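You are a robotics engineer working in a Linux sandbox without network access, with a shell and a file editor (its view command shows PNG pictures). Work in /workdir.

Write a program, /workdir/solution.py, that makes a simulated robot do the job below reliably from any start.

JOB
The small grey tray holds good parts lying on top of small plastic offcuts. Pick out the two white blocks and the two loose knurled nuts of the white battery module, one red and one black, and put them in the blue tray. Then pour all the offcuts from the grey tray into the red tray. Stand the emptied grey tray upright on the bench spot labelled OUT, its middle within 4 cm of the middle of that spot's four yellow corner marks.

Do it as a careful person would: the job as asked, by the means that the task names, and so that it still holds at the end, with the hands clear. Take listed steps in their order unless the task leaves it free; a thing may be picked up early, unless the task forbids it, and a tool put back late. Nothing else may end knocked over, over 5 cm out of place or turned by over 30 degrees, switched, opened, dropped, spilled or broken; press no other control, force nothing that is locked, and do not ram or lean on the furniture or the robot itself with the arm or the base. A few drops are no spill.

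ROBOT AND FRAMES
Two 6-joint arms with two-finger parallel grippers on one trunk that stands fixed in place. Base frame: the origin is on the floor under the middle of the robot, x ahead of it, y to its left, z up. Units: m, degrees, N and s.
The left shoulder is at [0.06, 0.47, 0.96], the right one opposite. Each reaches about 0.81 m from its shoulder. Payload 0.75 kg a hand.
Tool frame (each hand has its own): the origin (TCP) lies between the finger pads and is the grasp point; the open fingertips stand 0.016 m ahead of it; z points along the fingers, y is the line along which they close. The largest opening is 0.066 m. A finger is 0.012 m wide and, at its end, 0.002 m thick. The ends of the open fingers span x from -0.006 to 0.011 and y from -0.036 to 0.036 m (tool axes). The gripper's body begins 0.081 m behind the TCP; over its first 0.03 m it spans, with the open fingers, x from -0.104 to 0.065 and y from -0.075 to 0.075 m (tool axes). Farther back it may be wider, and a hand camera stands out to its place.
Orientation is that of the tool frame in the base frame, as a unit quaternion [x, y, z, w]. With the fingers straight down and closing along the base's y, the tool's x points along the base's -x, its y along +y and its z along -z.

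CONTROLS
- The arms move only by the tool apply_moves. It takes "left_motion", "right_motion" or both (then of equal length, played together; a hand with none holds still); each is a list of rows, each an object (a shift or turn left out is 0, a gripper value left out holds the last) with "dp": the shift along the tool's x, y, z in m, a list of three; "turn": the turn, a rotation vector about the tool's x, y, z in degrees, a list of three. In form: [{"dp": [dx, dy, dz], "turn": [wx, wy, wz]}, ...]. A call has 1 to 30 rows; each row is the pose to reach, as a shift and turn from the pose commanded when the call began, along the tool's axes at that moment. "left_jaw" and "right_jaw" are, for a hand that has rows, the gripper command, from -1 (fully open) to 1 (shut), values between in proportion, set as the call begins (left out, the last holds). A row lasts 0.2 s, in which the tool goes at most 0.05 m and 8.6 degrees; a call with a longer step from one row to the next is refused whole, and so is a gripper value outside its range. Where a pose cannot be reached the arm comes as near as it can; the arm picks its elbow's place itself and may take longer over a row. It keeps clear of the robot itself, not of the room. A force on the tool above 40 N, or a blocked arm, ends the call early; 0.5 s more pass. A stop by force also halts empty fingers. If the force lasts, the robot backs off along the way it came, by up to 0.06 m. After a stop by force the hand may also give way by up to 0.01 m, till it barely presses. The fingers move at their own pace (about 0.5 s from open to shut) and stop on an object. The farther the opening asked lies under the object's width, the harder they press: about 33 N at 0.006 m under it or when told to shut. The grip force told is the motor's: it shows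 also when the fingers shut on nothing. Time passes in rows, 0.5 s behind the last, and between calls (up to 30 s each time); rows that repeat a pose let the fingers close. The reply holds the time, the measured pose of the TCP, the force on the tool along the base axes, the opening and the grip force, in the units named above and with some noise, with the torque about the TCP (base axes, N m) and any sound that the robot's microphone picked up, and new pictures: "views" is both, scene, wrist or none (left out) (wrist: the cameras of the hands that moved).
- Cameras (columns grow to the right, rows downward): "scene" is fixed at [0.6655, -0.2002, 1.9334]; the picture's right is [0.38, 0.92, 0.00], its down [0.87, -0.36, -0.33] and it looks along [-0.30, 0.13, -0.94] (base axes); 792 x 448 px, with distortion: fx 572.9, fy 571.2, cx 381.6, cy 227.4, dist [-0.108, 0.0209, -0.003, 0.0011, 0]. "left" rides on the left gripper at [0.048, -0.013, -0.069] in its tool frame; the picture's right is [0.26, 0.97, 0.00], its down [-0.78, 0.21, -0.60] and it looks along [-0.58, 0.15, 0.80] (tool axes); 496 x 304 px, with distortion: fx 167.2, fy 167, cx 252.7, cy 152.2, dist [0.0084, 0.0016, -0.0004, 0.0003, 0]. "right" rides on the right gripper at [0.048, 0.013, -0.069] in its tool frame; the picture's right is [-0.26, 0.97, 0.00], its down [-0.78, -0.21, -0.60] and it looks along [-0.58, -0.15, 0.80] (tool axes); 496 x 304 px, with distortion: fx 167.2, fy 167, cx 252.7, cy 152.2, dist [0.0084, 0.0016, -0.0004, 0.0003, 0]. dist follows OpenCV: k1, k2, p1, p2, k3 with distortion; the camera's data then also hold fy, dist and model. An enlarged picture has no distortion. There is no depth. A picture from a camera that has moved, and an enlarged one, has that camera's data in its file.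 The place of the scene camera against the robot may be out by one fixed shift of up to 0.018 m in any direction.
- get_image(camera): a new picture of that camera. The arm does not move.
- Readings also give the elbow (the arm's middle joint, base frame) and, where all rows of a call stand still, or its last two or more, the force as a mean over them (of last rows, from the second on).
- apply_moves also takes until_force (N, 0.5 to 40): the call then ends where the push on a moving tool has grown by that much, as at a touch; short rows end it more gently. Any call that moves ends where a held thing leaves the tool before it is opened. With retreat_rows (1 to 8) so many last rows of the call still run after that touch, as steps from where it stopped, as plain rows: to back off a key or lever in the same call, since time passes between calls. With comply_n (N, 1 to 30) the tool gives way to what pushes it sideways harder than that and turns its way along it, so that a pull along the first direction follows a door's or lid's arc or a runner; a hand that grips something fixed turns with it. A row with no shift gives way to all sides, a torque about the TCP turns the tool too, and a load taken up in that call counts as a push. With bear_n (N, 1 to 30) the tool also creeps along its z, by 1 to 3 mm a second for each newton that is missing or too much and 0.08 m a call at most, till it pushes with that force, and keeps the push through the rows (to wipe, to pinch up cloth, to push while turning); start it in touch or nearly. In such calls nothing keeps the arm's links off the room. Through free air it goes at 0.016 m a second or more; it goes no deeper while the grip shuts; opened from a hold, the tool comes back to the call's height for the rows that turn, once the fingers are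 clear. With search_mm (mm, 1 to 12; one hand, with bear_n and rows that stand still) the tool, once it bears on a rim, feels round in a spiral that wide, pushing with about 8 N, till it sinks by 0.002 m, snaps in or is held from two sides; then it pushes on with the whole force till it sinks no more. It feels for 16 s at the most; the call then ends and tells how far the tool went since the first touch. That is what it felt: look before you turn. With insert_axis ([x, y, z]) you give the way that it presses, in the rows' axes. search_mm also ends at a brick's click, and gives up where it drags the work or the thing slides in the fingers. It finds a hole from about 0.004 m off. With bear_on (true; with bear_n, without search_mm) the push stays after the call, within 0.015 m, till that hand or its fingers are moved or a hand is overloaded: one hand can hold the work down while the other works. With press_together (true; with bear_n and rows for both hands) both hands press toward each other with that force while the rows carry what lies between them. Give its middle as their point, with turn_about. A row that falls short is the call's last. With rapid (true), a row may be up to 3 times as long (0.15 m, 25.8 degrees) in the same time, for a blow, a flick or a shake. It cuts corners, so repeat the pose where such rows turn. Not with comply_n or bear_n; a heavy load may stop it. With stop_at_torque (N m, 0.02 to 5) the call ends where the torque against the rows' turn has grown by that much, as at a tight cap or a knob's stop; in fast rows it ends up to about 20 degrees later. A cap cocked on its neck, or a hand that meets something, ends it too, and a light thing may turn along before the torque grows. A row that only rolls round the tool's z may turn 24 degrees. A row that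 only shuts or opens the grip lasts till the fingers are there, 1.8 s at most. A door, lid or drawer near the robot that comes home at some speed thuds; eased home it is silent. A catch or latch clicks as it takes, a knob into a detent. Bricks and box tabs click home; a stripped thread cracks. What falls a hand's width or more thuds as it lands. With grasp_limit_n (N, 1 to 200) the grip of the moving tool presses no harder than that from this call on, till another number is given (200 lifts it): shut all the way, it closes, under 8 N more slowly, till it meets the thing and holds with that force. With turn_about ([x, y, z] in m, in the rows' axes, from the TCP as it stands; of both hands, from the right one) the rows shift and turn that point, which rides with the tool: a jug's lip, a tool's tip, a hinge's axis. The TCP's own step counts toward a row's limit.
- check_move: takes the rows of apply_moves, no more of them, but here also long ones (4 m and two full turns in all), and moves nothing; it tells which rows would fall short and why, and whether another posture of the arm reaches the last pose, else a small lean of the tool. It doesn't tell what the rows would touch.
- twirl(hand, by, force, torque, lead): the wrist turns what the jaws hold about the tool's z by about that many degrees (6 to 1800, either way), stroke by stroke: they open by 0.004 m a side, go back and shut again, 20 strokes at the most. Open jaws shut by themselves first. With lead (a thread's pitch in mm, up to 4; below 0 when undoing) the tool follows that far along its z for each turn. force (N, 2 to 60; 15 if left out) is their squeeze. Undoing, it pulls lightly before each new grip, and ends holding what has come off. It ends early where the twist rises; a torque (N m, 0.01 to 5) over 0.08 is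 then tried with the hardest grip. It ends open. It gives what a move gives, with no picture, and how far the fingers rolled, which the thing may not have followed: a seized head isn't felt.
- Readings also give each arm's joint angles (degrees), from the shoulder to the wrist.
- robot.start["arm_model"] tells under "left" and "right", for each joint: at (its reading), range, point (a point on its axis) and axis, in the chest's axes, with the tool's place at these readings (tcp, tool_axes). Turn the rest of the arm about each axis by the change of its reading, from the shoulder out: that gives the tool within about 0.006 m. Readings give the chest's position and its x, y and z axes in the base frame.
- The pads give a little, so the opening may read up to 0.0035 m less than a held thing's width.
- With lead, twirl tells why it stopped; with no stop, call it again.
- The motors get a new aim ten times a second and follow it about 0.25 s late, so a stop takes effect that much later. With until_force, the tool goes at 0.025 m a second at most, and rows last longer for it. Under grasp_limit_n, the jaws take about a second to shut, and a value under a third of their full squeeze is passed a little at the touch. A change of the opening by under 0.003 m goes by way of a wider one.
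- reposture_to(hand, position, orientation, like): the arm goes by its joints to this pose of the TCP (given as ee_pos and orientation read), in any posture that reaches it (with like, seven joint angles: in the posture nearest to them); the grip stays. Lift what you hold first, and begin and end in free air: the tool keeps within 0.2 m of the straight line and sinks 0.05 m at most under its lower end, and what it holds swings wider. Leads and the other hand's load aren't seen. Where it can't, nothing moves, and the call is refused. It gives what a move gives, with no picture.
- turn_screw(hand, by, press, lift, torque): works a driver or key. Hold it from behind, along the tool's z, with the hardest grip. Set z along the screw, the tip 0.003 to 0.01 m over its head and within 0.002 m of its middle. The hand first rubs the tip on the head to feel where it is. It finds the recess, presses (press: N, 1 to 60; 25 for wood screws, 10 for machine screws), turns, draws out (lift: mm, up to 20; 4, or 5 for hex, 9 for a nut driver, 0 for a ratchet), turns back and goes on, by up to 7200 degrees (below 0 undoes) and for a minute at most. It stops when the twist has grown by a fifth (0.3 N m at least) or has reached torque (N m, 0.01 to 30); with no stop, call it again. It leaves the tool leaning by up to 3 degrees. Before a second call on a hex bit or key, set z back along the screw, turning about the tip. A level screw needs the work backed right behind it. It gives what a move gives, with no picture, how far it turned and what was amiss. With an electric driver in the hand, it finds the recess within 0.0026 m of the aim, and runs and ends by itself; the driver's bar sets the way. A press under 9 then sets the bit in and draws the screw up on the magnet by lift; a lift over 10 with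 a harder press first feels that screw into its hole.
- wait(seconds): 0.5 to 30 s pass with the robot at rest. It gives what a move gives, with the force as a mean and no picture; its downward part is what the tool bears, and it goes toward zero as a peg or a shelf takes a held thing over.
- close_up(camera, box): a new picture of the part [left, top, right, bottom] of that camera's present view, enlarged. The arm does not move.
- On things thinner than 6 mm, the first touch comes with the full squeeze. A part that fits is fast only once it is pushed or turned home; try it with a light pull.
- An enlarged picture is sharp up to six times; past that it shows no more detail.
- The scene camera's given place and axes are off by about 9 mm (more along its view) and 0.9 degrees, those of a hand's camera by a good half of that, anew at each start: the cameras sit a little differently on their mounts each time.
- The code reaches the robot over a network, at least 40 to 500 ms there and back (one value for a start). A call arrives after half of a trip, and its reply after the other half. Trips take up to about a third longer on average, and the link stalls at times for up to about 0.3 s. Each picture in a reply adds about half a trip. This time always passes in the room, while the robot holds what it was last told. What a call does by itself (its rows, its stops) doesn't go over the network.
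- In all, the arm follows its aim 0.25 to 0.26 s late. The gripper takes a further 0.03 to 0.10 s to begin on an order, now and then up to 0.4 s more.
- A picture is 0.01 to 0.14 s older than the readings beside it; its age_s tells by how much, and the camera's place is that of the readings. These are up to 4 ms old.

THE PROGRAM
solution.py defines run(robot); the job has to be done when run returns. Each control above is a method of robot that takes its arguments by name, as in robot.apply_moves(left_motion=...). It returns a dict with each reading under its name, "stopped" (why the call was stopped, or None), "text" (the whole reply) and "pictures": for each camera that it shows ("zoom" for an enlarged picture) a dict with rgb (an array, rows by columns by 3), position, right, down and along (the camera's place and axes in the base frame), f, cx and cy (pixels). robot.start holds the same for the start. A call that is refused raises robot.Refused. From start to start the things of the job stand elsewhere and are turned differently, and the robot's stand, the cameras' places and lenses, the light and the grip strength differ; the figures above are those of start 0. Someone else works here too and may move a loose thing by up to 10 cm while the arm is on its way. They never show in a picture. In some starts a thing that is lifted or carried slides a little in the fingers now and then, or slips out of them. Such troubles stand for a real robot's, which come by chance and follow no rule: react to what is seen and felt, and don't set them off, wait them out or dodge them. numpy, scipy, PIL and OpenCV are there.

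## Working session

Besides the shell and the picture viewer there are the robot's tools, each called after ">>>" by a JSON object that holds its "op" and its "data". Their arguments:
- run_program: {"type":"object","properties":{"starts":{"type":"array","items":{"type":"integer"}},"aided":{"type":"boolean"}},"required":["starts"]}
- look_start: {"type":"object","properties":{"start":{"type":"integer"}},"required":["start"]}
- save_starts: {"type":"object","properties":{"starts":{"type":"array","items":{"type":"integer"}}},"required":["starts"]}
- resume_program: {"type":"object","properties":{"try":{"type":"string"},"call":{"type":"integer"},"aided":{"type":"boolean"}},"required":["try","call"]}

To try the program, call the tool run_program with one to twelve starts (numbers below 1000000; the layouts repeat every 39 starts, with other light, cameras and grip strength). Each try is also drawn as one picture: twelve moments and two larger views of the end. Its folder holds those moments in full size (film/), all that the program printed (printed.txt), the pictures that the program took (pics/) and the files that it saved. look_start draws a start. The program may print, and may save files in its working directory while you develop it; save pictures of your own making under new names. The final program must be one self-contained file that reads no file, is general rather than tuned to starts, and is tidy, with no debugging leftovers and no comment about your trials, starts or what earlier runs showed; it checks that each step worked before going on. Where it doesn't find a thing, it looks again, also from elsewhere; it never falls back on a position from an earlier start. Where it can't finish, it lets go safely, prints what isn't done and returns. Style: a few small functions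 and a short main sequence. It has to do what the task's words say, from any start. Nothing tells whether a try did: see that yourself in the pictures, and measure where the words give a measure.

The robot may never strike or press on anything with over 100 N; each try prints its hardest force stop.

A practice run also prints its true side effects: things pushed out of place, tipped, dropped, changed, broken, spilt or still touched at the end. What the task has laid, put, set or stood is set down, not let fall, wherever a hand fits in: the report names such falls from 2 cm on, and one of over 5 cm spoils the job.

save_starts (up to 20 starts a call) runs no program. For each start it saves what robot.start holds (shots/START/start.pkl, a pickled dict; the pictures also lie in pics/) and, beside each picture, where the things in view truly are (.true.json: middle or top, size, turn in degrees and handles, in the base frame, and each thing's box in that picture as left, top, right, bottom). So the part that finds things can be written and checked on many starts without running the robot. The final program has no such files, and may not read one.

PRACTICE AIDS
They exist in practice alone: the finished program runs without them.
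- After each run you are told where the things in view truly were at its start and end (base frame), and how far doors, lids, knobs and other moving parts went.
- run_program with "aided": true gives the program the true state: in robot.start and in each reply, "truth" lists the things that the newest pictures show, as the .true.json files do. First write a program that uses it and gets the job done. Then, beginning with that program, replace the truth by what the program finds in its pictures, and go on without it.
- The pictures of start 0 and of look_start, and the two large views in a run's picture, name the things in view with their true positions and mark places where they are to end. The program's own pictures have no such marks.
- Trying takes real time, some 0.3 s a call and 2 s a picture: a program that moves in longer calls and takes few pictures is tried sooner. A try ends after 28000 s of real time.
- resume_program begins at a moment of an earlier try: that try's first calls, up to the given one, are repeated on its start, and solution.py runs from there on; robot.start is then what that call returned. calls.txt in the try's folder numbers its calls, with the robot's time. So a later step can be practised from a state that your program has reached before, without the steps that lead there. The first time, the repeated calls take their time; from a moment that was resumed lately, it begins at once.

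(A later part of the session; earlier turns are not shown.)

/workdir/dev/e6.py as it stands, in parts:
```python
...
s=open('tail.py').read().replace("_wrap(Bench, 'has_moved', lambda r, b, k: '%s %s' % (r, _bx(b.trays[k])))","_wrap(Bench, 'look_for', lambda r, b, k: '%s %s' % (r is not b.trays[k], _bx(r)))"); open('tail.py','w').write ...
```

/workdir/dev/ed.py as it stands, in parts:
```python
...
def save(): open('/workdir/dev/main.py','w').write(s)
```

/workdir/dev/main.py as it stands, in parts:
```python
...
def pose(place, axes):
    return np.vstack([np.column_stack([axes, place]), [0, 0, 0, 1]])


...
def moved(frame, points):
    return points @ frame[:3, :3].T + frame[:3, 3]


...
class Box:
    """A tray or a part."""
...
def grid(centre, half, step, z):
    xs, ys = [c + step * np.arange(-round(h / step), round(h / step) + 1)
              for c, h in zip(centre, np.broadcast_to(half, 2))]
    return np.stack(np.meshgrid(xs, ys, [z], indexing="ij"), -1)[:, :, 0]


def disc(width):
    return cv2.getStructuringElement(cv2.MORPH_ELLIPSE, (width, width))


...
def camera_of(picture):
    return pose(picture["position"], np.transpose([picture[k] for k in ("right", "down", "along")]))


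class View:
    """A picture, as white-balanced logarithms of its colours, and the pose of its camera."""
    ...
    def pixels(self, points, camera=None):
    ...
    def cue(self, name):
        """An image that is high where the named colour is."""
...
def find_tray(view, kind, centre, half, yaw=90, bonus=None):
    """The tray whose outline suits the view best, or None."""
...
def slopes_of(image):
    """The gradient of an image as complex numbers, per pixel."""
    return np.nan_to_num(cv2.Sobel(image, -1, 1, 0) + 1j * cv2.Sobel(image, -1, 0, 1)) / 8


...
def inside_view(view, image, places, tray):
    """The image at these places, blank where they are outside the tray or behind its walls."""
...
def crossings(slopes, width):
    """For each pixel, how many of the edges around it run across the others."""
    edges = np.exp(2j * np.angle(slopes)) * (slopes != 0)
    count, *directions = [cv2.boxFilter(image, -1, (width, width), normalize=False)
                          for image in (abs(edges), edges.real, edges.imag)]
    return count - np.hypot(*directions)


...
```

```bash
cd /workdir && sed -n 1130,1408p solution.py
```

```text
    for side in range(3):
        parts, view = parts_in(bench, arm, "blue", side)
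        suspects = [part for part in parts if not side or any(old.outside(part.place) < 0.008 for old in tipped)]
        if not (tipped := [part for part in suspects if not is_upright(view, part)]):
            break
        bench.note_sorted(parts)
    return tipped


def look_again(bench, arm, part):
    """A part as it is seen from where the hand is now."""
    tray = bench.tray_at(part.place)
    if tray:
        view, tray = look_closely(bench, arm, tray.kind)[0], bench.trays[tray.kind]
    else:
        view = arm.view(moved(part.frame, part.corners() * (4, 4, 1)))
    half, limit = (0.04, 0.012) if tray is bench.trays["grey"] else (0.06, 0.025)
    gaps = [(apart(new.place, part.place), new) for new in find_parts(view, part.kind, part.place, half, tray)]
    seen = best(gap for gap in gaps if gap[0] < limit)
    if seen is None and part.kind in GOOD_PARTS:
        raise Trouble(f"the {part.name} is not where it was seen")
    return seen or part


def offcuts_left(bench, arm):
    """Take the arm away and look into the grey tray with the scene camera."""
    travel(bench, arm, arm.rest)
    tray = bench.trays["grey"]
    view = bench.view(moved(tray.frame, tray.corners() * 1.6))
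    tray = find_tray(view, "grey", tray.place, 0.024, tray.yaw)
    return tray is not None and all(is_littered(view, Box("grey", tray.place, tray.yaw + a)) for a in (-4, 0, 4))


def strays(bench, arm, place, kinds=GOOD_PARTS):
    """The things of these kinds that lie loose on the bench around a place, the nearest first."""
    place = np.r_[place[:2], BENCH]
    travel(bench, arm, arm.overlook(place, 0.28, arm.outward(place) + (0, 35, -35)[bench.setbacks % 3]), JAW)
    view = arm.view(grid(place, 0.16, 0.16, BENCH).reshape(-1, 3))
    for tray in bench.trays.values():
        view.hide(moved(tray.frame, tray.corners()))
    parts = [part for kind in kinds for part in find_parts(view, kind, place, 0.2)]
    return sorted((part for part in parts if bench.to_clutter(part.place) > 0.045),
                  key=lambda part: apart(part.place, place))


def align(bench, arm):
    """Find the spot's marks from the hand, and bring the scene camera in line with that."""
    travel(bench, arm, arm.overlook(bench.spot, 0.28, arm.outward(bench.spot)))
    spot = find_spot(arm.view(), bench.spot, 0.06)
    if spot is not None:
        bench.shift += spot - bench.spot
        bench.spot = spot


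def calibrate_above(bench, arm, kind):
    """Bring the hand camera and the arm in line with each other."""
    distance, heading = VIEW_FROM[kind] + 0.04 * bench.setbacks, 25 * arm.sign * bench.setbacks
    arm.jump(arm.overlook(bench.trays[kind].place, distance, heading))
    arm.calibrate()
    locate(bench, arm, kind)


def get_ready(bench, arm):
    calibrate_above(bench, arm, "grey")
    align(bench, arm)
    return True


def still_missing(bench, arm):
    """The good parts that have not been taken, or that are not to be seen in the blue tray from any side."""
    sighted = Counter()
    for side in range(3):
        seen = [part for part in parts_in(bench, arm, "blue", side)[0] if bench.taken[part.kind]]
        hidden = [old for old in bench.sorted_parts() if all(part.outside(old.place) > 0.01 for part in seen)]
        bench.note_sorted(seen + hidden)
        sighted |= Counter(part.kind for part in seen) & bench.taken
        if not (bench.delivered & GOOD_PARTS) - sighted:
            break
    return GOOD_PARTS - sighted


def draw_out(bench, arm, part):
    """Draw a part away from the grey tray's walls, with the shut fingertips on its top."""
    tray = bench.trays["grey"]
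    inward = tray.frame[:3, :2] @ -np.sign((part.place - tray.place) @ tray.frame[:3, :2])
    touch = part.place + 0.002 * inward + UP * (part.size[2] - 0.007)
    leans = [aim(arm.outward(touch), tilt) for tilt in range(0, 31, 10)]
    tool = arm.easiest(pose(touch - axes @ PAD, axes) for axes in leans)
    if tool is None:
        raise Trouble(f"the {part.name} is out of reach")
    travel(bench, arm, tool, 0)
    arm.lower(tool)
    arm.move(pose(0.014 * inward, np.eye(3)) @ tool, step=0.003)
    let_go(bench, arm)


def next_part(bench, arm, missing):
    """A missing part and the plan to take it, from the grey tray or else from the bench around."""
    for place in (None, *bench.dropped_at[-1:], bench.trays["grey"].place, bench.trays["blue"].place):
        parts = parts_in(bench, arm, "grey")[0] if place is None else strays(bench, arm, place)
        wanted = [part for part in parts if missing[part.kind]]
        for part in wanted:
            if plan := plan_grasp(bench, arm, part, [other for other in parts if other is not part]):
                return part, plan
        if wanted and place is None:
            draw_out(bench, arm, wanted[bench.setbacks % len(wanted)])
            raise Trouble("a part lay too close to the walls to be grasped")
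    raise Trouble(f"no {' or '.join(missing)} is found where the fingers can take it")


def take(bench, arm, part, plan):
    """Grasp a part after a second look from just above it."""
    tool, opening, width = plan
    bench.failed_grasps.append(tool)
    travel(bench, arm, tool, opening)
    seen = look_again(bench, arm, part)
    arm.lower(pose(seen.place - part.place, np.eye(3)) @ tool)
    thinnest = 0.01 if part.kind in GOOD_PARTS else 0.002
    arm.grasp(Box(part.kind, seen.place, part.yaw, part.place[2]), thinnest, width + 0.005)
    bench.taken[part.kind] += 1
    arm.move(bench.flying(arm.tool, arm.load, 0.018))
    bench.failed_grasps.clear()


def sort_parts(bench, arm):
    """Move one more good part to the blue tray, or tell that all are seen there."""
    missing = still_missing(bench, arm)
    if missing:
        part, plan = next_part(bench, arm, missing)
        take(bench, arm, part, plan)
        come_down(bench, arm, "blue", lambda: plan_drop(bench, arm, sum(missing.values()) - 1), 0.03)
        bench.delivered[part.kind] += 1
        let_go(bench, arm)
    return not missing


def tumble(bench, arm):
    """Turn a tipped part in the blue tray over by a quarter, always the same way, or tell that none is seen."""
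    if arm.mount is None:
        calibrate_above(bench, arm, "blue")
    if tipped := tipped_parts(bench, arm):
        part, heading = tipped[0], arm.outward(bench.trays["blue"].place) - 80 * arm.sign
        bench.note_sorted([other for other in bench.sorted_parts() if other.outside(part.place) > 0])
        travel(bench, arm, raised(plan_lean_back(bench, arm, part, heading)[0], 0.05), JAW)
        part = look_again(bench, arm, part)
        take(bench, arm, part, plan_lean_back(bench, arm, part, heading))
        come_down(bench, arm, "blue", lambda: plan_lean_over(bench, arm, heading), 0.03)
        let_go(bench, arm)
    return not tipped


def pinch(bench, arm, to_pour):
    """Pinch a wall of the grey tray."""
    come_down(bench, arm, "grey", lambda: plan_pinch(bench, arm, to_pour), 0, PINCH_OPENING)
    arm.grasp(bench.trays["grey"], 0.0008, 0.006)
    del bench.trays["grey"]


def pour(bench, arm):
    """Empty the held tray into the red one and turn it upright again."""
    for _ in range(3):
        plan = plan_pour(bench, arm, arm.tool, arm.hold)
        if plan is None:
            raise Trouble("the red tray is out of reach with this hold")
        path = plan[1]
        travel(bench, arm, path[0])
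        before, bench.trays["red"] = bench.trays["red"], bench.look_for("red")
        if bench.trays["red"] is before:
            break
    arm.move(*path)
    arm.move(*path[-2:-5:-1], *path[-3:])
    bench.poured = True
    arm.move(*path[::-1])


def clear_tray(bench, arm):
    """Pour the grey tray out and stand it on the spot, or tell that it is seen there empty."""
    if not bench.poured:
        locate(bench, arm, "red")
    locate(bench, arm, "grey")
    look_closely(bench, arm, "grey")
    full = not bench.poured or offcuts_left(bench, arm)
    if not full and np.linalg.norm(bench.trays["grey"].place - bench.spot) < 0.028:
        return True
    pinch(bench, arm, full)
    if full:
        pour(bench, arm)
    plan = plan_stand(bench, arm, arm.hold)
    if plan is None:
        raise Trouble("the spot is out of reach with this hold")
    set_down(bench, arm, plan[1])
    return False


def clear_spill(bench, arm):
    """Move one spilt offcut from the bench to the red tray, or tell that none is seen."""
    travel(bench, arm, arm.rest)
    for place in bench.look_for_spill():
        offcuts = [one for one in strays(bench, arm, place, OFFCUTS) if apart(one.place, place) < 0.06]
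        for offcut in offcuts:
            if plan := plan_grasp(bench, arm, offcut, [other for other in offcuts if other is not offcut]):
                take(bench, arm, offcut, plan)
                locate(bench, arm, "red")
                come_down(bench, arm, "red", lambda: plan_discard(bench, arm), 0.03)
                let_go(bench, arm)
                return False
        if offcuts:
            raise Trouble("a spilt offcut lies where the fingers can't take it")
    return True


def withdraw(bench, arm):
    travel(bench, arm, arm.rest)
    return True


def put_back(bench, arm):
    """Set what is held down where it was taken, or else as low as it goes here, and lift the hand clear."""
    with suppress(Trouble):
        if arm.holds():
            return set_down(bench, arm, arm.held.frame @ np.linalg.inv(arm.hold))
    with suppress(Trouble):
        if arm.holds():
            arm.move(min(arm.tool, bench.flying(arm.tool, arm.load, 0), key=height_of))
    with suppress(Trouble):
        let_go(bench, arm)


def persist(step, bench, arm, rounds):
    """Repeat a step till it tells that its goal is reached; after trouble, put back what is held."""
    for _ in range(rounds):
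        try:
            done = step(bench, arm)
            bench.setbacks = 0
            if done:
                return True
        except Trouble as trouble:
            print("Setback:", trouble)
            bench.setbacks += 1
            put_back(bench, arm)
    return False


def turn_upright(bench, arm, arms):
    """If a part lies tipped in the blue tray, let the arm nearest to it set that right."""
    if persist(lambda *_: not tipped_parts(bench, arm), bench, arm, 1):
        return
    helper = min(arms, key=lambda one: apart(one.shoulder, bench.trays["blue"].place))
    if not (persist(withdraw, bench, arm, 3) and persist(tumble, bench, helper, 9)):
        print("Not done: a part is not seen upright in the blue tray")
    if not (persist(withdraw, bench, helper, 3) and persist(sort_parts, bench, arm, 6)):
        print("Not done: not all good parts are seen in the blue tray")


def work(bench, arm, arms):
    """Do the steps of the job in their order."""
    if not persist(get_ready, bench, arm, 4):
        raise Trouble("nothing is sorted or poured, as the hand camera can't be brought in line")
    if not persist(sort_parts, bench, arm, 24):
        print("Not done: not all good parts are seen in the blue tray")
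        if GOOD_PARTS - bench.delivered:
            raise Trouble("nothing is poured, as a good part may still be in the grey tray")
    turn_upright(bench, arm, arms)
    if not persist(clear_tray, bench, arm, 6):
        raise Trouble("the grey tray is not seen empty on the spot")
    if not persist(clear_spill, bench, arm, 10):
        raise Trouble("an offcut is still seen on the bench")


def run(robot):
    bench, arms, arm = Bench(robot), [Arm(robot, side) for side in ("left", "right")], None
    try:
        survey(bench, arms)
        arm = arms[int(bench.trays["grey"].place[1] < 0)]
        work(bench, arm, arms)
    except Trouble as trouble:
        print("Not done:", trouble)
    if arm and not persist(withdraw, bench, arm, 3):
        print("Not done: the arm is not back at rest")
```

```bash
cd /workdir && sed -n 385,418p solution.py; sed -n 108,144p runs/057_start198/calls.txt | cut -c1-100; python3 - <<'E'
from PIL import Image
import glob
fs=['runs/057_start198/pics/%s.png'%n for n in ('135_right','136_zoom','140_zoom','144_zoom','165_zoom','168_zoom')]
ims=[Image.open(f).convert('RGB') for f in fs]
W=Image.new('RGB',(1500,760))
for i,im in enumerate(ims):
    im.thumbnail((500,380)); W.paste(im,((i%3)*500,(i//3)*380))
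W.save('/tmp/m198.png')
E
```

```text
    if not part.round:
        return (roundness(dark, 6) - off_centre).max() > 0.23
    face = roundness(view.at(view.log[..., 2], places), 22) - 2 * off_centre
    ribs = abs(slopes_of(dark))[apart(places, places[peak_of(face)]) < 0.008]
    return face.max() > 0.55 and ribs.mean() < 0.016


def crossings(slopes, width):
    """For each pixel, how many of the edges around it run across the others."""
    edges = np.exp(2j * np.angle(slopes)) * (slopes != 0)
    count, *directions = [cv2.boxFilter(image, -1, (width, width), normalize=False)
                          for image in (abs(edges), edges.real, edges.imag)]
    return count - np.hypot(*directions)


def is_littered(view, tray):
    """Whether a tray's floor shows a small thing."""
    floor = inside_view(view, view.cue("dark"), grid(tray.place, 0.07, 0.001, FLOOR + 0.003), tray)
    slopes = slopes_of(floor) * cv2.erode(np.isfinite(floor).astype("u1"), disc(13))
    return crossings(slopes * (abs(slopes) > 0.05), 25).max() > 50


def new_specks(view, before, least):
    """The places of small things on the bench that an earlier view from the same camera does not show."""
    places = grid((0.5, 0), (0.28, 0.62), 0.002, BENCH)
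    images = [sample(np.exp(one.log.mean(2)), view.pixels(places)) for one in (view, before)]
    now, then = [slopes_of(image / np.nanmedian(image)) for image in images]
    new = abs(now) > 0.02 + 2 * cv2.dilate(abs(then), disc(3))
    _, labels, stats, _ = cv2.connectedComponentsWithStats(cv2.dilate(new.astype("u1"), disc(3)))
    score = crossings(now * new * (stats[labels, 2:4].max(-1) < 50), 15)
    return [places[round(i), round(j)]
            for j, i in cv2.connectedComponentsWithStats((score > least).astype("u1"))[3][1:]]


108 163.5 s apply_moves
109 165.0 s apply_moves
110 166.4 s apply_moves
111 168.2 s apply_moves
112 168.3 s get_image
113 168.7 s close_up
114 172.7 s apply_moves
115 175.9 s apply_moves
116 176.0 s close_up
117 181.2 s apply_moves
118 184.4 s apply_moves
119 184.5 s close_up
120 186.4 s apply_moves
121 187.2 s apply_moves
122 188.5 s apply_moves
123 192.8 s apply_moves
124 193.9 s apply_moves
125 194.0 s get_image
126 198.2 s apply_moves
127 201.5 s apply_moves
128 203.7 s apply_moves
129 207.6 s apply_moves
130 210.6 s apply_moves
131 214.3 s apply_moves
132 215.4 s apply_moves
133 216.2 s apply_moves
134 217.9 s apply_moves
135 219.1 s apply_moves
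136 221.3 s apply_moves
137 221.4 s get_image
138 221.8 s close_up
139 226.0 s apply_moves
140 229.0 s apply_moves
141 229.1 s close_up
142 230.5 s apply_moves
143 230.6 s get_image
144 232.2 s apply_moves
```

View /tmp/m198.png

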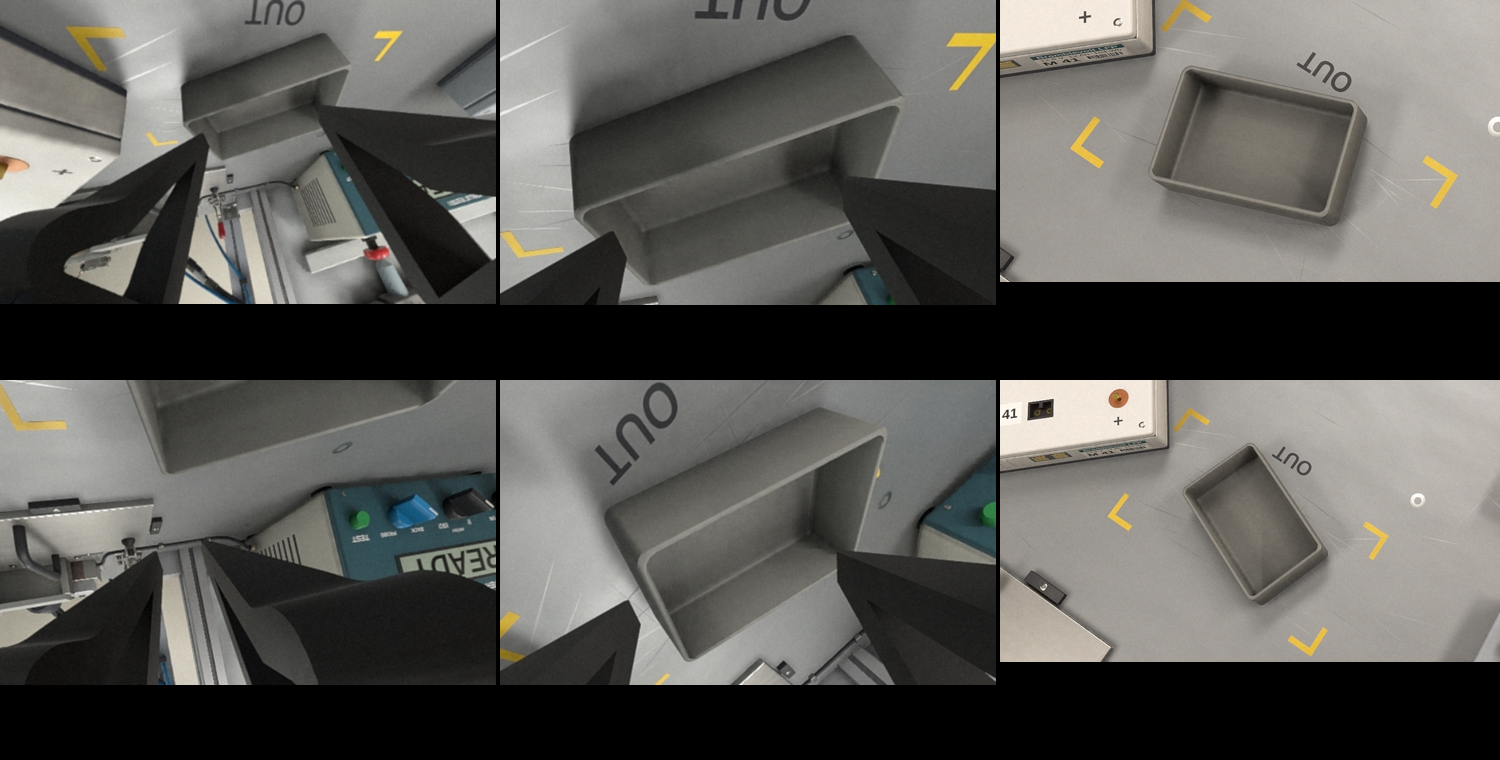

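View /workdir/runs/057_start197/film.png

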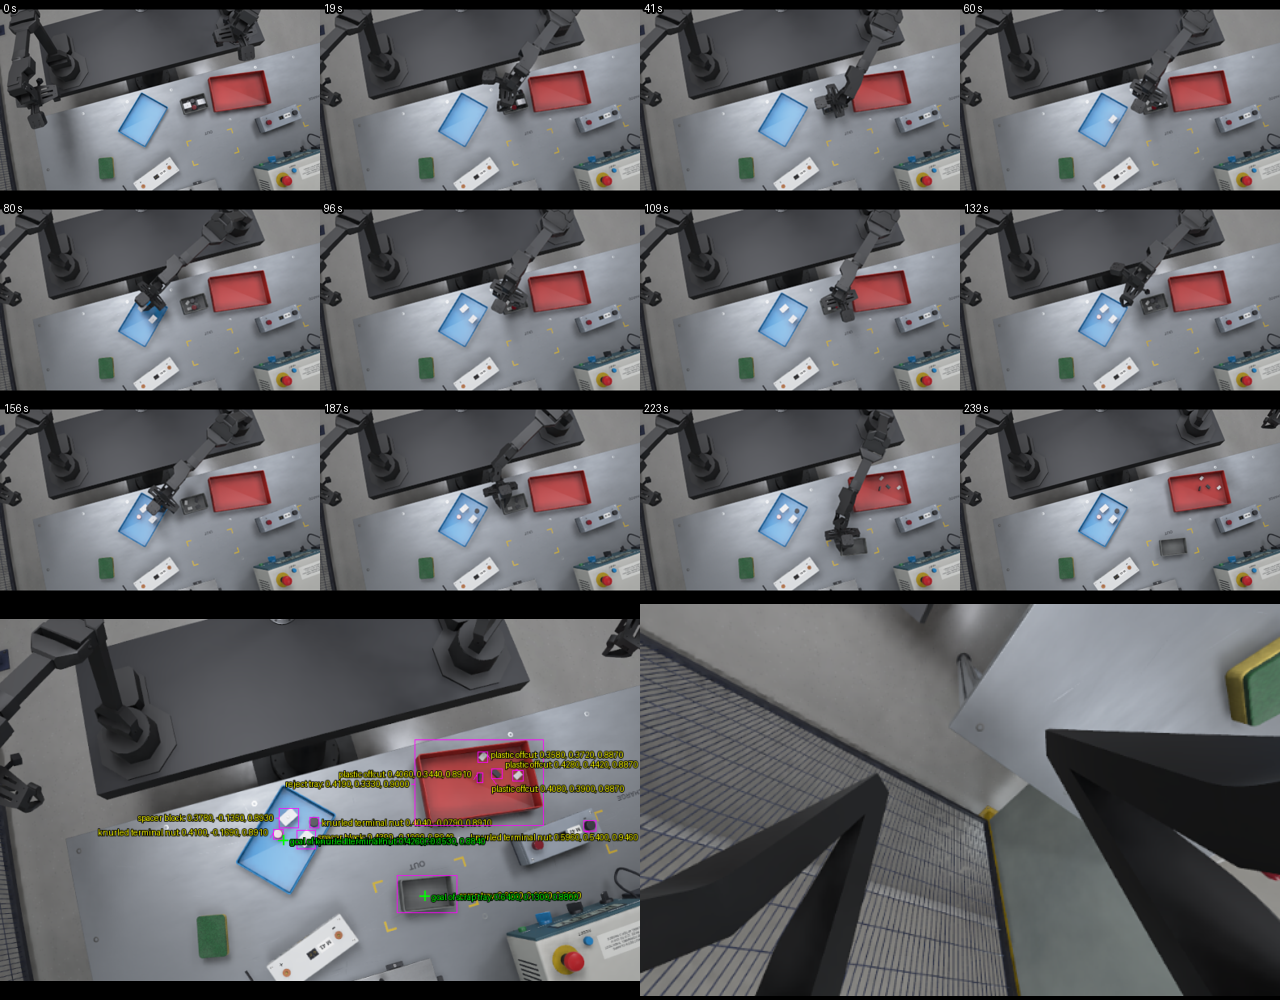

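```bash
cd /workdir && ls dev | head -100; sed -n 1,384p solution.py
```

```text
a.png
b.png
build.sh
c.png
carry.py
collect.py
collect2.py
data.py
ds.py
ds2.py
e1.py
e2.py
e3.py
e4.py
e5.py
e6.py
e7.py
e70.py
e71.py
e72.py
e73.py
e8.py
ed.py
final_v12.py
k1.txt
k2.txt
k_blue.txt
k_grey.txt
k_none.txt
k_red.txt
kin.py
kin2.py
kin3.py
kin4.py
kin5.py
kin6.py
kin7.py
layouts.pkl
m0.png
m10.png
m20.png
m30.png
main.py
main_v10.py
main_v11.py
main_v12.py
main_v13.py
main_v3.py
main_v4.py
main_v5.py
main_v6.py
main_v7.py
main_v8.py
main_v9.py
mont.py
nutviews.pkl
parts
peek.py
probe_lib.py
replay.py
see.py
sets
show.py
t1.py
t10.pkl
t10.py
t11.py
t12.py
t13.py
t14.pkl
t14.py
t15.py
t16.py
t17.py
t18.py
t19.py
t2.py
t20.py
t21.py
t22.py
t23.py
t24.py
t25.py
t26.py
t27.py
t28.py
t29.py
t3.pkl
t3.py
t30.py
t31.py
t32.py
t33.py
t34.py
t35.py
t36.py
t37.py
t38.py
t39.py
t4.pkl
"""Sort the good parts into the blue tray, pour the offcuts into the red one, stand the grey one on OUT.

Lengths are in metres, angles in degrees, poses are 4 x 4 matrices in the base frame.
"""
from collections import Counter
from contextlib import suppress
from itertools import product

import cv2
import numpy as np
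from scipy.spatial.transform import Rotation

BENCH, FLOOR, WALL = 0.88, 0.884, 0.003
CLUTTER_TOP = BENCH + 0.08
UP = np.array([0.0, 0.0, 1.0])
SIZES = {"grey": (0.12, 0.075, 0.04), "blue": (0.22, 0.15, 0.02), "red": (0.28, 0.17, 0.04),
         "block": (0.038, 0.026, 0.02), "red nut": (0.023, 0.023, 0.014),
         "black nut": (0.023, 0.023, 0.014), "white offcut": (0.022, 0.014, 0.006),
         "dark offcut": (0.022, 0.014, 0.006)}
TRAYS, OFFCUTS = ("grey", "blue", "red"), ("white offcut", "dark offcut")
VIEW_FROM = {"grey": 0.175, "blue": 0.3, "red": 0.35}
TRAY_AREA = (0.48, 0), (0.28, 0.7)
GOOD_PARTS = Counter({"block": 2, "red nut": 1, "black nut": 1})
# The least contrast that a part shows in the grey tray, in the blue one and on the bench.
CONTRASTS = {"block": (0.65, 0.65, 0.1), "red nut": (0.3, 0.25, 0.25), "black nut": (None, 0.3, 0.35),
             "white offcut": (None, None, 0.08), "dark offcut": (None, None, 0.3)}

UPPER_ARM, FOREARM, HAND, ELBOW_BEND, JAW = 0.3059, 0.3, 0.2, 11.25, 0.066
# The joint ranges in use; the wrist's bend is kept away from straight.
LIMITS = np.array([[-165, -96, 30, -165, 20, -165], [165, 62, 164, 165, 118, 165]])
EASY_ELBOW = 42
SLACK = np.array([[4, 3, 6, 4, 8, 4], [4, 3, 6, 4, 3, 4]])
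# How far friction and weight leave each joint from its aim after it has moved down or up its range.
LAG = np.array([[0.15, 2.5, 1.0, 0.1, 0.1, 0.25], [-0.15, 0.25, 0.15, -0.1, -0.35, -0.2]])
# Outer points of the hand behind the fingers, in the tool frame: camera, rail, bracket and wrist.
BODY = np.array([(x, y * side, z) for side in (-1, -0.5, 0, 0.5, 1) for x, y, z in (
    (0.05, 0.03, -0.064), (0.066, 0.03, -0.08), (0.066, 0.03, -0.095), (0.066, 0.03, -0.11),
    (0.025, 0.075, -0.075), (-0.025, 0.075, -0.075), (0.025, 0.075, -0.11), (-0.025, 0.075, -0.11),
    (-0.104, 0.045, -0.09), (-0.13, 0.045, -0.115), (-0.12, 0.045, -0.15),
    (0.045, 0.045, -0.2), (-0.045, 0.045, -0.2), (0.045, 0.045, -0.24), (-0.045, 0.045, -0.24))])
PAD = np.array([0.0033, 0.0, 0.016])
PINCH_OPENING, RELEASE = 0.018, 0.011


class Trouble(Exception):
    """A step did not work out."""


# ---------------------------------------------------------------- geometry

def turn(axis, angle):
    return cv2.Rodrigues(np.radians(angle) * np.asarray(axis, float))[0]


def spin(angle):
    return turn(UP, angle)


def pitch(angle):
    return turn((0, 1, 0), angle)


def aim(heading, tilt=0, roll=0):
    """Tool axes with the fingers tilted from straight down towards a heading."""
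    return spin(heading) @ pitch(180 - tilt) @ spin(roll)


def bearing(vector):
    return np.degrees(np.arctan2(vector[1], vector[0]))


def apart(a, b):
    """The distance between places, seen from above."""
    return np.linalg.norm((a - b)[..., :2], axis=-1)


def wrap(angle, period=360):
    return (angle + period / 2) % period - period / 2


def pose(place, axes):
    return np.vstack([np.column_stack([axes, place]), [0, 0, 0, 1]])


def height_of(frame):
    return frame[2, 3]


def tilt_of(frame):
    return np.degrees(np.arccos(min(1, abs(frame[2, 2]))))


def raised(frame, height):
    return pose(frame[:3, 3] + UP * height, frame[:3, :3])


def moved(frame, points):
    return points @ frame[:3, :3].T + frame[:3, 3]


def difference(a, b):
    """The shift and turn from pose a to pose b, along a's axes."""
    step = np.linalg.inv(a) @ b
    return step[:3, 3], Rotation.from_matrix(step[:3, :3]).as_rotvec(degrees=True)


def straight(poses, step, angle):
    """Evenly spaced poses along straight lines through the given ones, without the first."""
    path = []
    for a, b in zip(poses, poses[1:]):
        shift, twist = difference(a, b)
        count = int(max(np.linalg.norm(shift) / step, np.linalg.norm(twist) / angle)) + 1
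        path += [a @ pose(shift * s, turn(twist, s)) for s in np.arange(1, count + 1) / count]
    return path


def finger_point(side, opening, back, front, outer):
    """A corner of a finger's cross-section, this far back from its tip."""
    return (0.0081 + 0.209 * back if front else -0.0015 - 0.363 * back,
            side * (opening / 2 + (0.0027 + 0.411 * back if outer else 0.1 * back)), 0.016 - back)


def fingers(opening, sides=(1, -1)):
    return np.array([finger_point(side, opening, back, front, outer) for side, back, front, outer
                     in product(sides, np.arange(0, 0.062, 0.003), (0, 1), (0, 1))])


class Box:
    """A tray or a part."""

    def __init__(self, kind, place, yaw, foot=BENCH):
        self.kind, self.size, self.yaw = kind, SIZES[kind], yaw
        self.place = np.array([place[0], place[1], foot])
        self.frame = pose(self.place, spin(yaw))
        self.top, self.round = foot + self.size[2], "nut" in kind
        self.name = f"{kind} tray" if kind in TRAYS else kind

    def outside(self, points):
        """How far points lie outside the box, seen from above; negative inside."""
        if self.round:
            return apart(points, self.place) - self.size[0] / 2
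        return (np.abs((points - self.place) @ self.frame[:3, :2]) - np.divide(self.size[:2], 2)).max(-1)

    def hull(self):
        """Points on its outer surface, with rounded corners and edges, in its own frame."""
        (length, width, height), radius = self.size, 0.005
        rings = ((0.0015, height), (0.0004, height - 0.0004), (0, height - 0.0015), (0, 0.0015), (0.0015, 0))
        return np.array([(a * (length / 2 - radius + (radius - inset) * np.cos(angle)),
                          b * (width / 2 - radius + (radius - inset) * np.sin(angle)), z)
                         for a, b, angle, (inset, z)
                         in product((1, -1), (1, -1), np.radians([0, 30, 60, 90]), rings)])

    def corners(self):
        points = np.array(list(product((-0.5, 0, 0.5), (-0.5, 0, 0.5), (0, 1))))
        points[points[:, :2].all(1), :2] *= 0.71 if self.round else 1
        return points * self.size


# ---------------------------------------------------------------- pictures

def sample(image, pixels):
    flat = pixels.reshape(len(pixels), -1, 2).astype("f4")
    values = cv2.remap(image, flat[..., 0], flat[..., 1], cv2.INTER_LINEAR, borderValue=(np.nan,) * 4)
    return values.reshape(pixels.shape[:-1] + image.shape[2:])


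def grid(centre, half, step, z):
    xs, ys = [c + step * np.arange(-round(h / step), round(h / step) + 1)
              for c, h in zip(centre, np.broadcast_to(half, 2))]
    return np.stack(np.meshgrid(xs, ys, [z], indexing="ij"), -1)[:, :, 0]


def disc(width):
    return cv2.getStructuringElement(cv2.MORPH_ELLIPSE, (width, width))


def blurred(image, radius):
    return cv2.GaussianBlur(image, (0, 0), radius)


def peak_of(score):
    return np.unravel_index(score.argmax(), score.shape)


def camera_of(picture):
    return pose(picture["position"], np.transpose([picture[k] for k in ("right", "down", "along")]))


class View:
    """A picture, as white-balanced logarithms of its colours, and the pose of its camera."""

    def __init__(self, picture, camera):
        self.picture, self.camera = picture, camera
        self.log = np.log(blurred(picture["rgb"].astype("f4"), 0.8) + 8)
        tints = (self.log - self.log.mean(2, keepdims=True))[::4, ::4].reshape(-1, 3)
        neutral = (abs(tints).max(1) < 0.2) & (self.log[::4, ::4, 1].ravel() > 4)
        self.log -= np.median(tints[neutral], 0) if neutral.any() else 0

    def pixels(self, points, camera=None):
        camera, lens = self.camera if camera is None else camera, self.picture
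        ray = (points - camera[:3, 3]) @ camera[:3, :3]
        x, y = np.moveaxis(ray[..., :2] / np.maximum(ray[..., 2:], 1e-3), -1, 0)
        k1, k2, p1, p2, k3 = lens.get("dist", np.zeros(5))
        r = np.minimum(x * x + y * y, 4)
        gain = 1 + r * (k1 + r * (k2 + r * k3))
        u = x * gain + 2 * p1 * x * y + p2 * (r + 2 * x * x)
        v = y * gain + p1 * (r + 2 * y * y) + 2 * p2 * x * y
        return np.stack([lens["cx"] + lens["f"] * u, lens["cy"] + lens.get("fy", lens["f"]) * v], -1)

    def at(self, image, points):
        return sample(image, self.pixels(points))

    def hide(self, points, margin=7):
        """Blank out what the hull of these points covers."""
        mask = np.zeros(self.log.shape[:2], "u1")
        cv2.fillConvexPoly(mask, cv2.convexHull(self.pixels(points).clip(-9e3, 9e3).astype("i4")), 1)
        self.log[cv2.dilate(mask, disc(margin)) > 0] = np.nan

    def cue(self, name):
        """An image that is high where the named colour is."""
        r, g, b = np.moveaxis(self.log, 2, 0)
        red, olive = r - np.maximum(g, b), 0.3 * r + 0.7 * g - b
        white, dark = self.log.min(2), -self.log.max(2)
        olive = np.where((red > 0.25) | (b - r > 0.3), np.nan, olive)
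        return {"red": red.clip(0, 0.8) * 2, "blue": np.minimum(b - r, 2 * (b - g) + 0.1).clip(0, 0.6) * 3,
                "grey": olive * 12 + dark * 1.2, "yellow": np.minimum(r, g) - b, "dark": dark, "olive": olive,
                "block": white, "white offcut": white, "red nut": red.clip(0, 0.17) * 3.5,
                "black nut": np.where(np.ptp(self.log, axis=2) > 0.5, -6, dark), "dark offcut": dark}[name]

    def zoom_box(self, points):
        pixels, (rows, columns) = self.pixels(points), self.log.shape[:2]
        low = pixels.min(0).clip(0, (columns - 40, rows - 40))
        return [int(v) for v in (*low, *pixels.max(0).clip(low + 39, (columns - 1, rows - 1)))]


def side_contrasts(view, kind, centre, half, step, yaws):
    """For each yaw, side and place on a grid: how well the picture shows that side of a tray there."""
    size, cue = SIZES[kind], view.cue(kind)
    pad = int(np.hypot(*size[:2]) / 2 / step) + 4
    places = grid(centre, half, step, BENCH)
    around = grid(centre, np.add(half, pad * step), step, BENCH)
    planes = [view.at(cue, around + UP * z) for z in (0, size[2])]

    def shifted(plane, shift):
        i, j = np.round(shift[:2] / step).astype(int) + pad
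        return plane[i:i + places.shape[0], j:j + places.shape[1]]

    def contrast(yaw, side):
        out, along = spin(yaw + 90 * side).T[:2]
        depth, length = size[side % 2] / 2, size[1 - side % 2]
        spots = out * depth + np.outer(np.linspace(-0.42, 0.42, 5) * length, along)
        foot, rim = [np.mean([np.nan_to_num(shifted(plane, spot - 1.4 * step * out)
                                            - shifted(plane, spot + 1.4 * step * out)).clip(-1, 1)
                              for spot in spots], 0) for plane in planes]
        return np.where((view.camera[:3, 3] - places) @ out > depth, foot, rim)

    return np.array([[contrast(yaw, side) for side in range(4)] for yaw in yaws])


def find_tray(view, kind, centre, half, yaw=90, bonus=None):
    """The tray whose outline suits the view best, or None."""
    step = 0.004 if kind == "grey" else 0.006
    places, yaws = grid(centre, half, step, BENCH), yaw + np.arange(-90, 90, 5)
    sides = side_contrasts(view, kind, centre, half, step, yaws)
    score = (sides.sum(1) + sides.min(1)) / 5
    peak = peak_of(score + (bonus(places) if bonus else 0))
    return Box(kind, places[peak[1:]], yaws[peak[0]]) if score[peak] > 0.3 else None


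def red_speck_near(view, places):
    """A small bonus for places near a red thing of a nut's size."""
    red = np.nan_to_num(view.at(view.cue("red"), places + UP * 0.02))
    specks = cv2.morphologyEx(cv2.morphologyEx(red, cv2.MORPH_OPEN, disc(3)), cv2.MORPH_TOPHAT, disc(11))
    return 0.25 * cv2.dilate(specks.clip(0, 1), disc(23))


def find_spot(view, centre, half):
    """The middle of the four yellow corner marks that have the word OUT before them, or None."""
    places = grid(centre, np.add(half, (0.09, 0.13)), 0.002, BENCH)
    yellow, dark = [view.at(view.cue(name), places) for name in ("yellow", "dark")]
    yellow, dark = [cv2.morphologyEx(np.nan_to_num(image, nan=np.nanmedian(image)), cv2.MORPH_TOPHAT, disc(9))
                    for image in (yellow, dark)]
    marks, word = np.zeros((2, 91, 131), "f4")
    for a, b in product((1, -1), (1, -1)):
        cv2.polylines(marks, [np.array([(56, 18), (56, 28), (46, 28)]) * (a, b) + (65, 45)], False, 1, 2)
    letters = np.zeros((60, 160), "u1")
    cv2.putText(letters, "OUT", (0, 55), cv2.FONT_HERSHEY_SIMPLEX, 2.5, 255, 10)
    x, y, w, h = cv2.boundingRect(letters)
    word[7:14, 55:75] = cv2.resize(letters[y:y + h, x:x + w], (20, 7), interpolation=cv2.INTER_AREA)[::-1, ::-1]
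    word = blurred(word, 0.8)[3:18, 45:85]
    reading = cv2.dilate(cv2.matchTemplate(dark, word, cv2.TM_CCOEFF_NORMED), disc(7))
    corners = cv2.matchTemplate(yellow.clip(0, 0.25) / 0.25, marks / marks.sum(), cv2.TM_CCORR)
    reading = reading[3:, 45:][:corners.shape[0], :corners.shape[1]]
    i, j = peak_of(corners.clip(0, 0.3) + 0.3 * corners + reading)
    return places[i + 45, j + 65] if corners[i, j] > 0.12 and reading[i, j] > 0.45 else None


def slopes_of(image):
    """The gradient of an image as complex numbers, per pixel."""
    return np.nan_to_num(cv2.Sobel(image, -1, 1, 0) + 1j * cv2.Sobel(image, -1, 0, 1)) / 8


def roundness(image, radius):
    """For each pixel, how well the image's edges follow what is in view of a circle around it."""
    slopes, steps = slopes_of(image), np.arange(-radius - 3, radius + 4)
    edges, spokes = slopes ** 2 / (abs(slopes) ** 2 + 0.02 ** 2), steps + 1j * steps[:, None]
    ring = np.exp(-0.5 * ((abs(spokes) - radius) / 0.7) ** 2)
    in_view = cv2.filter2D(cv2.erode(np.isfinite(image).astype("f4"), disc(3)), -1, ring / ring.sum())
    ring = ring / ring.sum() * np.exp(2j * np.angle(spokes))
    match = cv2.filter2D(edges.real, -1, ring.real) + cv2.filter2D(edges.imag, -1, ring.imag)
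    return match / np.maximum(in_view, 0.6) * (in_view > 0.4) * np.isfinite(image)


def inside_view(view, image, places, tray):
    """The image at these places, blank where they are outside the tray or behind its walls."""
    values, eye = view.at(image, places), view.camera[:3, 3]
    if tray:
        mouth = eye + (places - eye) * (tray.top - eye[2]) / (places[0, 0, 2] - eye[2])
        values[(tray.outside(mouth) > -WALL - 0.001) | (tray.outside(places) > -WALL)] = np.nan
    return values


def find_black_nut(view, tray):
    """The black nut in the grey tray: as bluish as the dark offcuts, but with a round top or a ribbed side."""
    places = grid(tray.place, 0.07, 0.0007, FLOOR + 0.015)
    dark, olive = [inside_view(view, view.cue(name), places, tray) for name in ("dark", "olive")]
    if np.isnan(olive).all():
        return []
    white, floor = np.nanpercentile(dark, (2, 65))
    olive[floor - dark > np.clip(0.7 * (floor - white), 0.65, 0.9)] = np.nan
    tint = blurred(np.where(np.isnan(dark), 1, np.nan_to_num((np.nanmedian(olive) - olive) / 0.04, nan=-1)), 2)
    top = roundness(dark, 16) + 0.5 * cv2.erode(tint, disc(25)).clip(None, 1)
    if top.max() > 0.82:
        return [Box("black nut", places[peak_of(top)], 0, FLOOR + 0.003)]
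    ribs = cv2.medianBlur((abs(slopes_of(blurred(dark, 1.2))) * 2000).clip(0, 100).astype("u1"), 19)
    bulk = blurred((tint * np.isfinite(dark)).clip(0, 0.8), 7)
    side = cv2.dilate(ribs * bulk ** 2 * cv2.erode(tint, disc(19)).clip(0, 0.5), disc(15)) > 18
    return [Box("black nut", places[peak_of(bulk * side)], 0, FLOOR + 0.006)] if side.any() else []


def outlines(mask, longest):
    """The outlines of a mask's blobs; one too long for a single part is cut in two."""
    for outline in cv2.findContours(mask.astype("u1"), cv2.RETR_EXTERNAL, cv2.CHAIN_APPROX_NONE)[0]:
        middle, (across, along), angle = cv2.minAreaRect(outline)
        ahead = (outline[:, 0] - middle) @ spin(angle + 90 * (along > across))[:2, 0] > 0
        yield from (outline[ahead], outline[~ahead]) if max(across, along) > longest else (outline,)


def find_parts(view, kind, centre, half, tray=None):
    """The parts of one kind near a place, inside the tray if one is given: nuts by outline, blocks by top."""
    block, in_grey = kind == "block", tray is not None and tray.kind == "grey"
    if in_grey and kind == "black nut":
        return find_black_nut(view, tray)
    foot = BENCH if tray is None else FLOOR + in_grey * (0.005 if block else 0.003)
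    places = grid(centre, half, 0.001, foot + SIZES[kind][2] * (1 if block else 0.5))
    cue = inside_view(view, view.cue(kind), places, tray)
    if np.isnan(cue).all():
        return []
    cue = (cue - np.nanmedian(view.at(view.cue("dark"), places) if kind == "black nut" else cue)).clip(-0.3)
    sharpness = cv2.dilate(abs(slopes_of(cue)), disc(5))
    cue = cv2.morphologyEx(blurred(np.nan_to_num(cue), 1), cv2.MORPH_CLOSE, disc(7 if block else 3))
    if tray is None:
        cue = cv2.morphologyEx(cue, cv2.MORPH_TOPHAT, np.ones((47, 47), "u1"))
    cores = cv2.morphologyEx(cue, cv2.MORPH_OPEN, disc(17 if block else 5 if kind in OFFCUTS else 11))
    peaks = cv2.dilate(cores, np.ones((41, 41), "u1"))
    least = CONTRASTS[kind][0 if in_grey else 1 if tray else 2]
    mask = cores > np.maximum(least, np.maximum(0.6 * peaks, (peaks - 0.16) * block))
    # In a tray, two blocks may touch; what stands on end or lies on its side shows a smaller outline.
    longest, parts = 49 if block and tray else np.inf, []
    smallest = 0.28 if tray and (block or not in_grey) else 0.2 if kind in OFFCUTS else 0.4
    for outline in outlines(mask, longest):
        blob, (_, (across, along), angle) = cv2.moments(outline), cv2.minAreaRect(outline)
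        sharp = np.percentile(sharpness[outline[:, 0, 1], outline[:, 0, 0]], 50) > 0.045
        if sharp and smallest < blob["m00"] * 1e-6 / np.prod(SIZES[kind][:2]) < 2.2:
            place = places[0, 0, :2] + np.array([blob["m01"], blob["m10"]]) / blob["m00"] * 0.001
            strength = blob["m00"] * peaks[tuple(outline[0, 0, ::-1])]
            parts.append((strength, Box(kind, place, -angle + 90 * (across > along), foot)))
    return [part for _, part in sorted(parts, key=lambda part: -part[0])]


def is_upright(view, part):
    """Whether a part shows its top: a block its ring mark, a nut its plain round face."""
    places = grid(part.place, 0.025, 0.0005, part.top)
    dark, off_centre = view.at(view.cue("dark"), places), apart(places, part.place) > 0.008
```

```bash
cd /workdir && cat runs/057_start198/pics/140_zoom.json; cat dev/build.sh; grep -n "def view" -A22 solution.py | head -90
```

```text
{"position": [0.6807, 0.264, 1.9256], "right": [-0.54, 0.8416, 0.0], "down": [0.7606, 0.488, -0.4281], "along": [-0.3603, -0.2312, -0.9037], "f": 2522.3, "cx": 993.6, "cy": -420.6, "age_s": 0.108}cd /workdir; if [ "$1" = final ]; then cp dev/main.py solution.py; else cat dev/main.py dev/tail.py > solution.py; fi; python -c "import ast;ast.parse(open('/workdir/solution.py').read())"
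678:    def view(self, points=None):
679-        """A new picture from the hand, enlarged around the points if any, without fingers and load."""
680-        if points is None:
681-            picture = self.robot.get_image(camera=self.side)["pictures"][self.side]
682-        else:
683-            box = View(self.robot.start["pictures"][self.side], self.tool @ self.mount).zoom_box(points)
684-            picture = self.robot.close_up(camera=self.side, box=box)["pictures"]["zoom"]
685-        view = View(picture, self.tool @ self.mount)
686-        for own in (fingers(self.opening, [1]), fingers(self.opening, [-1]), self.load):
687-            if own is not None:
688-                view.hide(moved(self.tool, own))
689-        return view
690-
691-    def calibrate(self):
692-        """Find the camera's mount; the brighter of two views leaves only the fingers dark."""
693-        before = self.robot.start["pictures"][self.side]["rgb"]
694-        picture = self.robot.get_image(camera=self.side)["pictures"][self.side]
695-        given = np.linalg.inv(self.read) @ camera_of(picture)
696-        self.mount = fit_mount(View({**picture, "rgb": np.maximum(before, picture["rgb"])}, given), self.opening)
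697-        if self.mount is None:
698-            raise Trouble("the fingers' outline is not clear in the hand camera")
699-        levers = np.transpose([self.forward(self.joints + d)[:3, 3] - self.read[:3, 3] for d in np.eye(6)])
700-        self.doubt = np.linalg.inv(np.eye(6) / 1.6 ** 2 + levers.T @ levers / 0.005 ** 2)
--
735:    def view(self, points=None):
736-        """A new picture from the scene camera, enlarged around the points if any."""
737-        corrected = lambda picture: View(picture, pose(self.shift, np.eye(3)) @ camera_of(picture))
738-        if points is None:
739-            return corrected(self.robot.get_image(camera="scene")["pictures"]["scene"])
740-        box = corrected(self.robot.start["pictures"]["scene"]).zoom_box(points)
741-        return corrected(self.robot.close_up(camera="scene", box=box)["pictures"]["zoom"])
742-
743-    def discover(self, view):
744-        """Search a whole view for the trays and the spot. Tells whether all are known now."""
745-        for kind in set(TRAYS) - set(self.trays):
746-            bonus = (lambda places: red_speck_near(view, places)) if kind == "grey" else None
747-            if tray := find_tray(view, kind, *TRAY_AREA, bonus=bonus):
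748-                self.trays[kind] = tray
749-        if self.spot is None:
750-            self.spot = find_spot(view, (0.6, 0), (0.25, 0.6))
751-        return len(self.trays) == 3 and self.spot is not None
752-
753-    def look_for(self, kind):
754-        """Where the scene camera shows a tray now; the known tray itself if it has not left its place."""
755-        old = self.trays[kind]
756-        near = lambda places: 0.1 * (apart(places, old.place) < 0.022) - 0.3 * apart(places, old.place)
757-        new = find_tray(self.view(), kind, *TRAY_AREA, old.yaw, near) or old
```

```bash
cd /workdir && cat > /tmp/lit.py <<'E'
import sys, json, glob, numpy as np, cv2
sys.path.insert(0,'/workdir')
import importlib.util
sp=importlib.util.spec_from_file_location('S','/workdir/dev/main.py'); S=importlib.util.module_from_spec(sp); sp.loader.exec_module(S)
from PIL import Image
def load(f,shift=np.zeros(3)):
    p=json.load(open(f[:-4]+'.json')); p['rgb']=np.array(Image.open(f).convert('RGB'))
    for k in ('position','right','down','along'): p[k]=np.array(p[k])
    return S.View(p,S.pose(shift,np.eye(3))@S.camera_of(p))
def centre(v):
    h,w=v.log.shape[:2]; p=v.picture
    r=v.camera[:3,:3]@np.array([(w/2-p['cx'])/p['f'],(h/2-p['cy'])/p['f'],1])
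    return v.camera[:3,3]+r*(S.BENCH+0.03-v.camera[2,3])/r[2]
def score(v,tray):
    floor=S.inside_view(v,v.cue('dark'),S.grid(tray.place,0.07,0.001,S.FLOOR+0.003),tray)
    sl=S.slopes_of(floor)*cv2.erode(np.isfinite(floor).astype('u1'),S.disc(13))
    return S.crossings(sl*(abs(sl)>0.05),25).max()
if __name__=='__main__':
    v=load('/workdir/runs/057_start198/pics/140_zoom.png'); c=centre(v); print(c)
    img=v.picture['rgb'].copy()
    for dx in (0,0.002):
      for dy in (0,0.002):
        for y0 in (0,1,2,3,4):
            t=S.find_tray(v,'grey',c+[dx,dy,0],0.024,90+y0)
            print(dx,dy,y0,t.place.round(4),t.yaw,[round(float(score(v,S.Box('grey',t.place,t.yaw+a)))) for a in (-4,0,4)])
            rim=S.moved(t.frame,np.array([[.06,.0375,.04],[-.06,.0375,.04],[-.06,-.0375,.04],[.06,-.0375,.04]]))
            cv2.polylines(img,[v.pixels(rim).astype('i4')],True,(255,0,0),1)
    Image.fromarray(img).save('/tmp/l.png')
E
python3 /tmp/lit.py
```

```text
[ 0.64247174 -0.04275982  0.91      ]
0 0 0 [ 0.6425 -0.0348  0.88  ] 110 [22, 18, 20]
0 0 1 [ 0.6425 -0.0348  0.88  ] 111 [23, 19, 19]
0 0 2 [ 0.6425 -0.0348  0.88  ] 112 [23, 20, 17]
0 0 3 [ 0.6425 -0.0388  0.88  ] 108 [79, 101, 78]
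0 0 4 [ 0.6425 -0.0388  0.88  ] 109 [89, 97, 72]
0 0.002 0 [ 0.6425 -0.0368  0.88  ] 110 [40, 51, 53]
0 0.002 1 [ 0.6425 -0.0368  0.88  ] 111 [44, 50, 52]
0 0.002 2 [ 0.6425 -0.0368  0.88  ] 112 [45, 51, 51]
0 0.002 3 [ 0.6425 -0.0368  0.88  ] 108 [34, 45, 51]
0 0.002 4 [ 0.6425 -0.0368  0.88  ] 109 [35, 50, 52]
0.002 0 0 [ 0.6405 -0.0348  0.88  ] 110 [21, 25, 23]
0.002 0 1 [ 0.6405 -0.0348  0.88  ] 111 [23, 24, 22]
0.002 0 2 [ 0.6405 -0.0348  0.88  ] 112 [24, 21, 21]
0.002 0 3 [ 0.6405 -0.0348  0.88  ] 108 [41, 24, 21]
0.002 0 4 [ 0.6405 -0.0348  0.88  ] 109 [26, 25, 22]
0.002 0.002 0 [ 0.6405 -0.0368  0.88  ] 105 [103, 55, 49]
0.002 0.002 1 [ 0.6405 -0.0368  0.88  ] 106 [96, 42, 51]
0.002 0.002 2 [ 0.6405 -0.0368  0.88  ] 112 [43, 54, 53]
0.002 0.002 3 [ 0.6405 -0.0368  0.88  ] 108 [67, 43, 54]
0.002 0.002 4 [ 0.6405 -0.0368  0.88  ] 109 [55, 49, 52]
```

View /tmp/l.png

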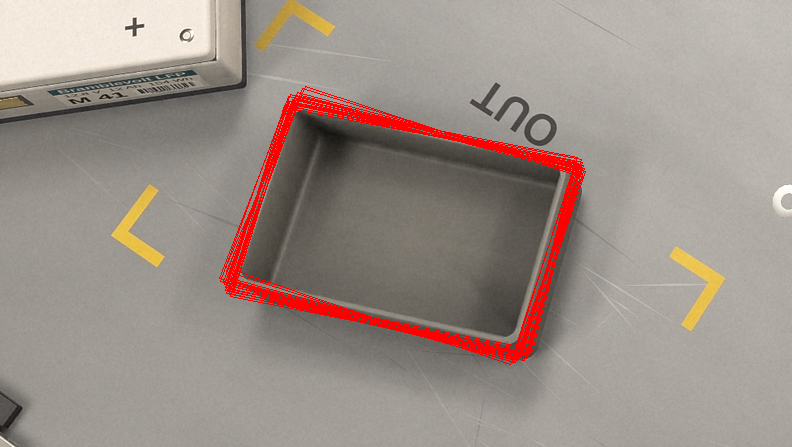

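```bash
cd /workdir && ls dev/sets | head -30; grep -l "is_littered\|littered" dev/*.py | head -20; ls runs | sed 's/_start.*//' | sort | uniq -c | tail -30; nproc
```

```text
010_start1.pkl
011_start1.pkl
011_start3.pkl
012_start0.pkl
012_start13.pkl
012_start2.pkl
012_start38.pkl
012_start4.pkl
012_start7.pkl
dev/final_v12.py
dev/kin.py
dev/kin5.py
dev/kin6.py
dev/kin7.py
dev/main.py
dev/main_v10.py
dev/main_v11.py
dev/main_v12.py
dev/main_v13.py
dev/main_v4.py
dev/main_v5.py
dev/main_v6.py
dev/main_v7.py
dev/main_v8.py
dev/main_v9.py
      2 028
      3 029
      4 030
     12 031
      1 032
      1 033
      1 034
      1 035
      1 036
      1 037
      8 038
      4 039
      1 040
      1 041
     12 042
     12 043
      4 044
      6 045
      8 046
      8 047
      4 048
      4 049
      2 050
      6 051
      3 052
      3 053
     12 054
      2 055
      5 056
     12 057
2
```

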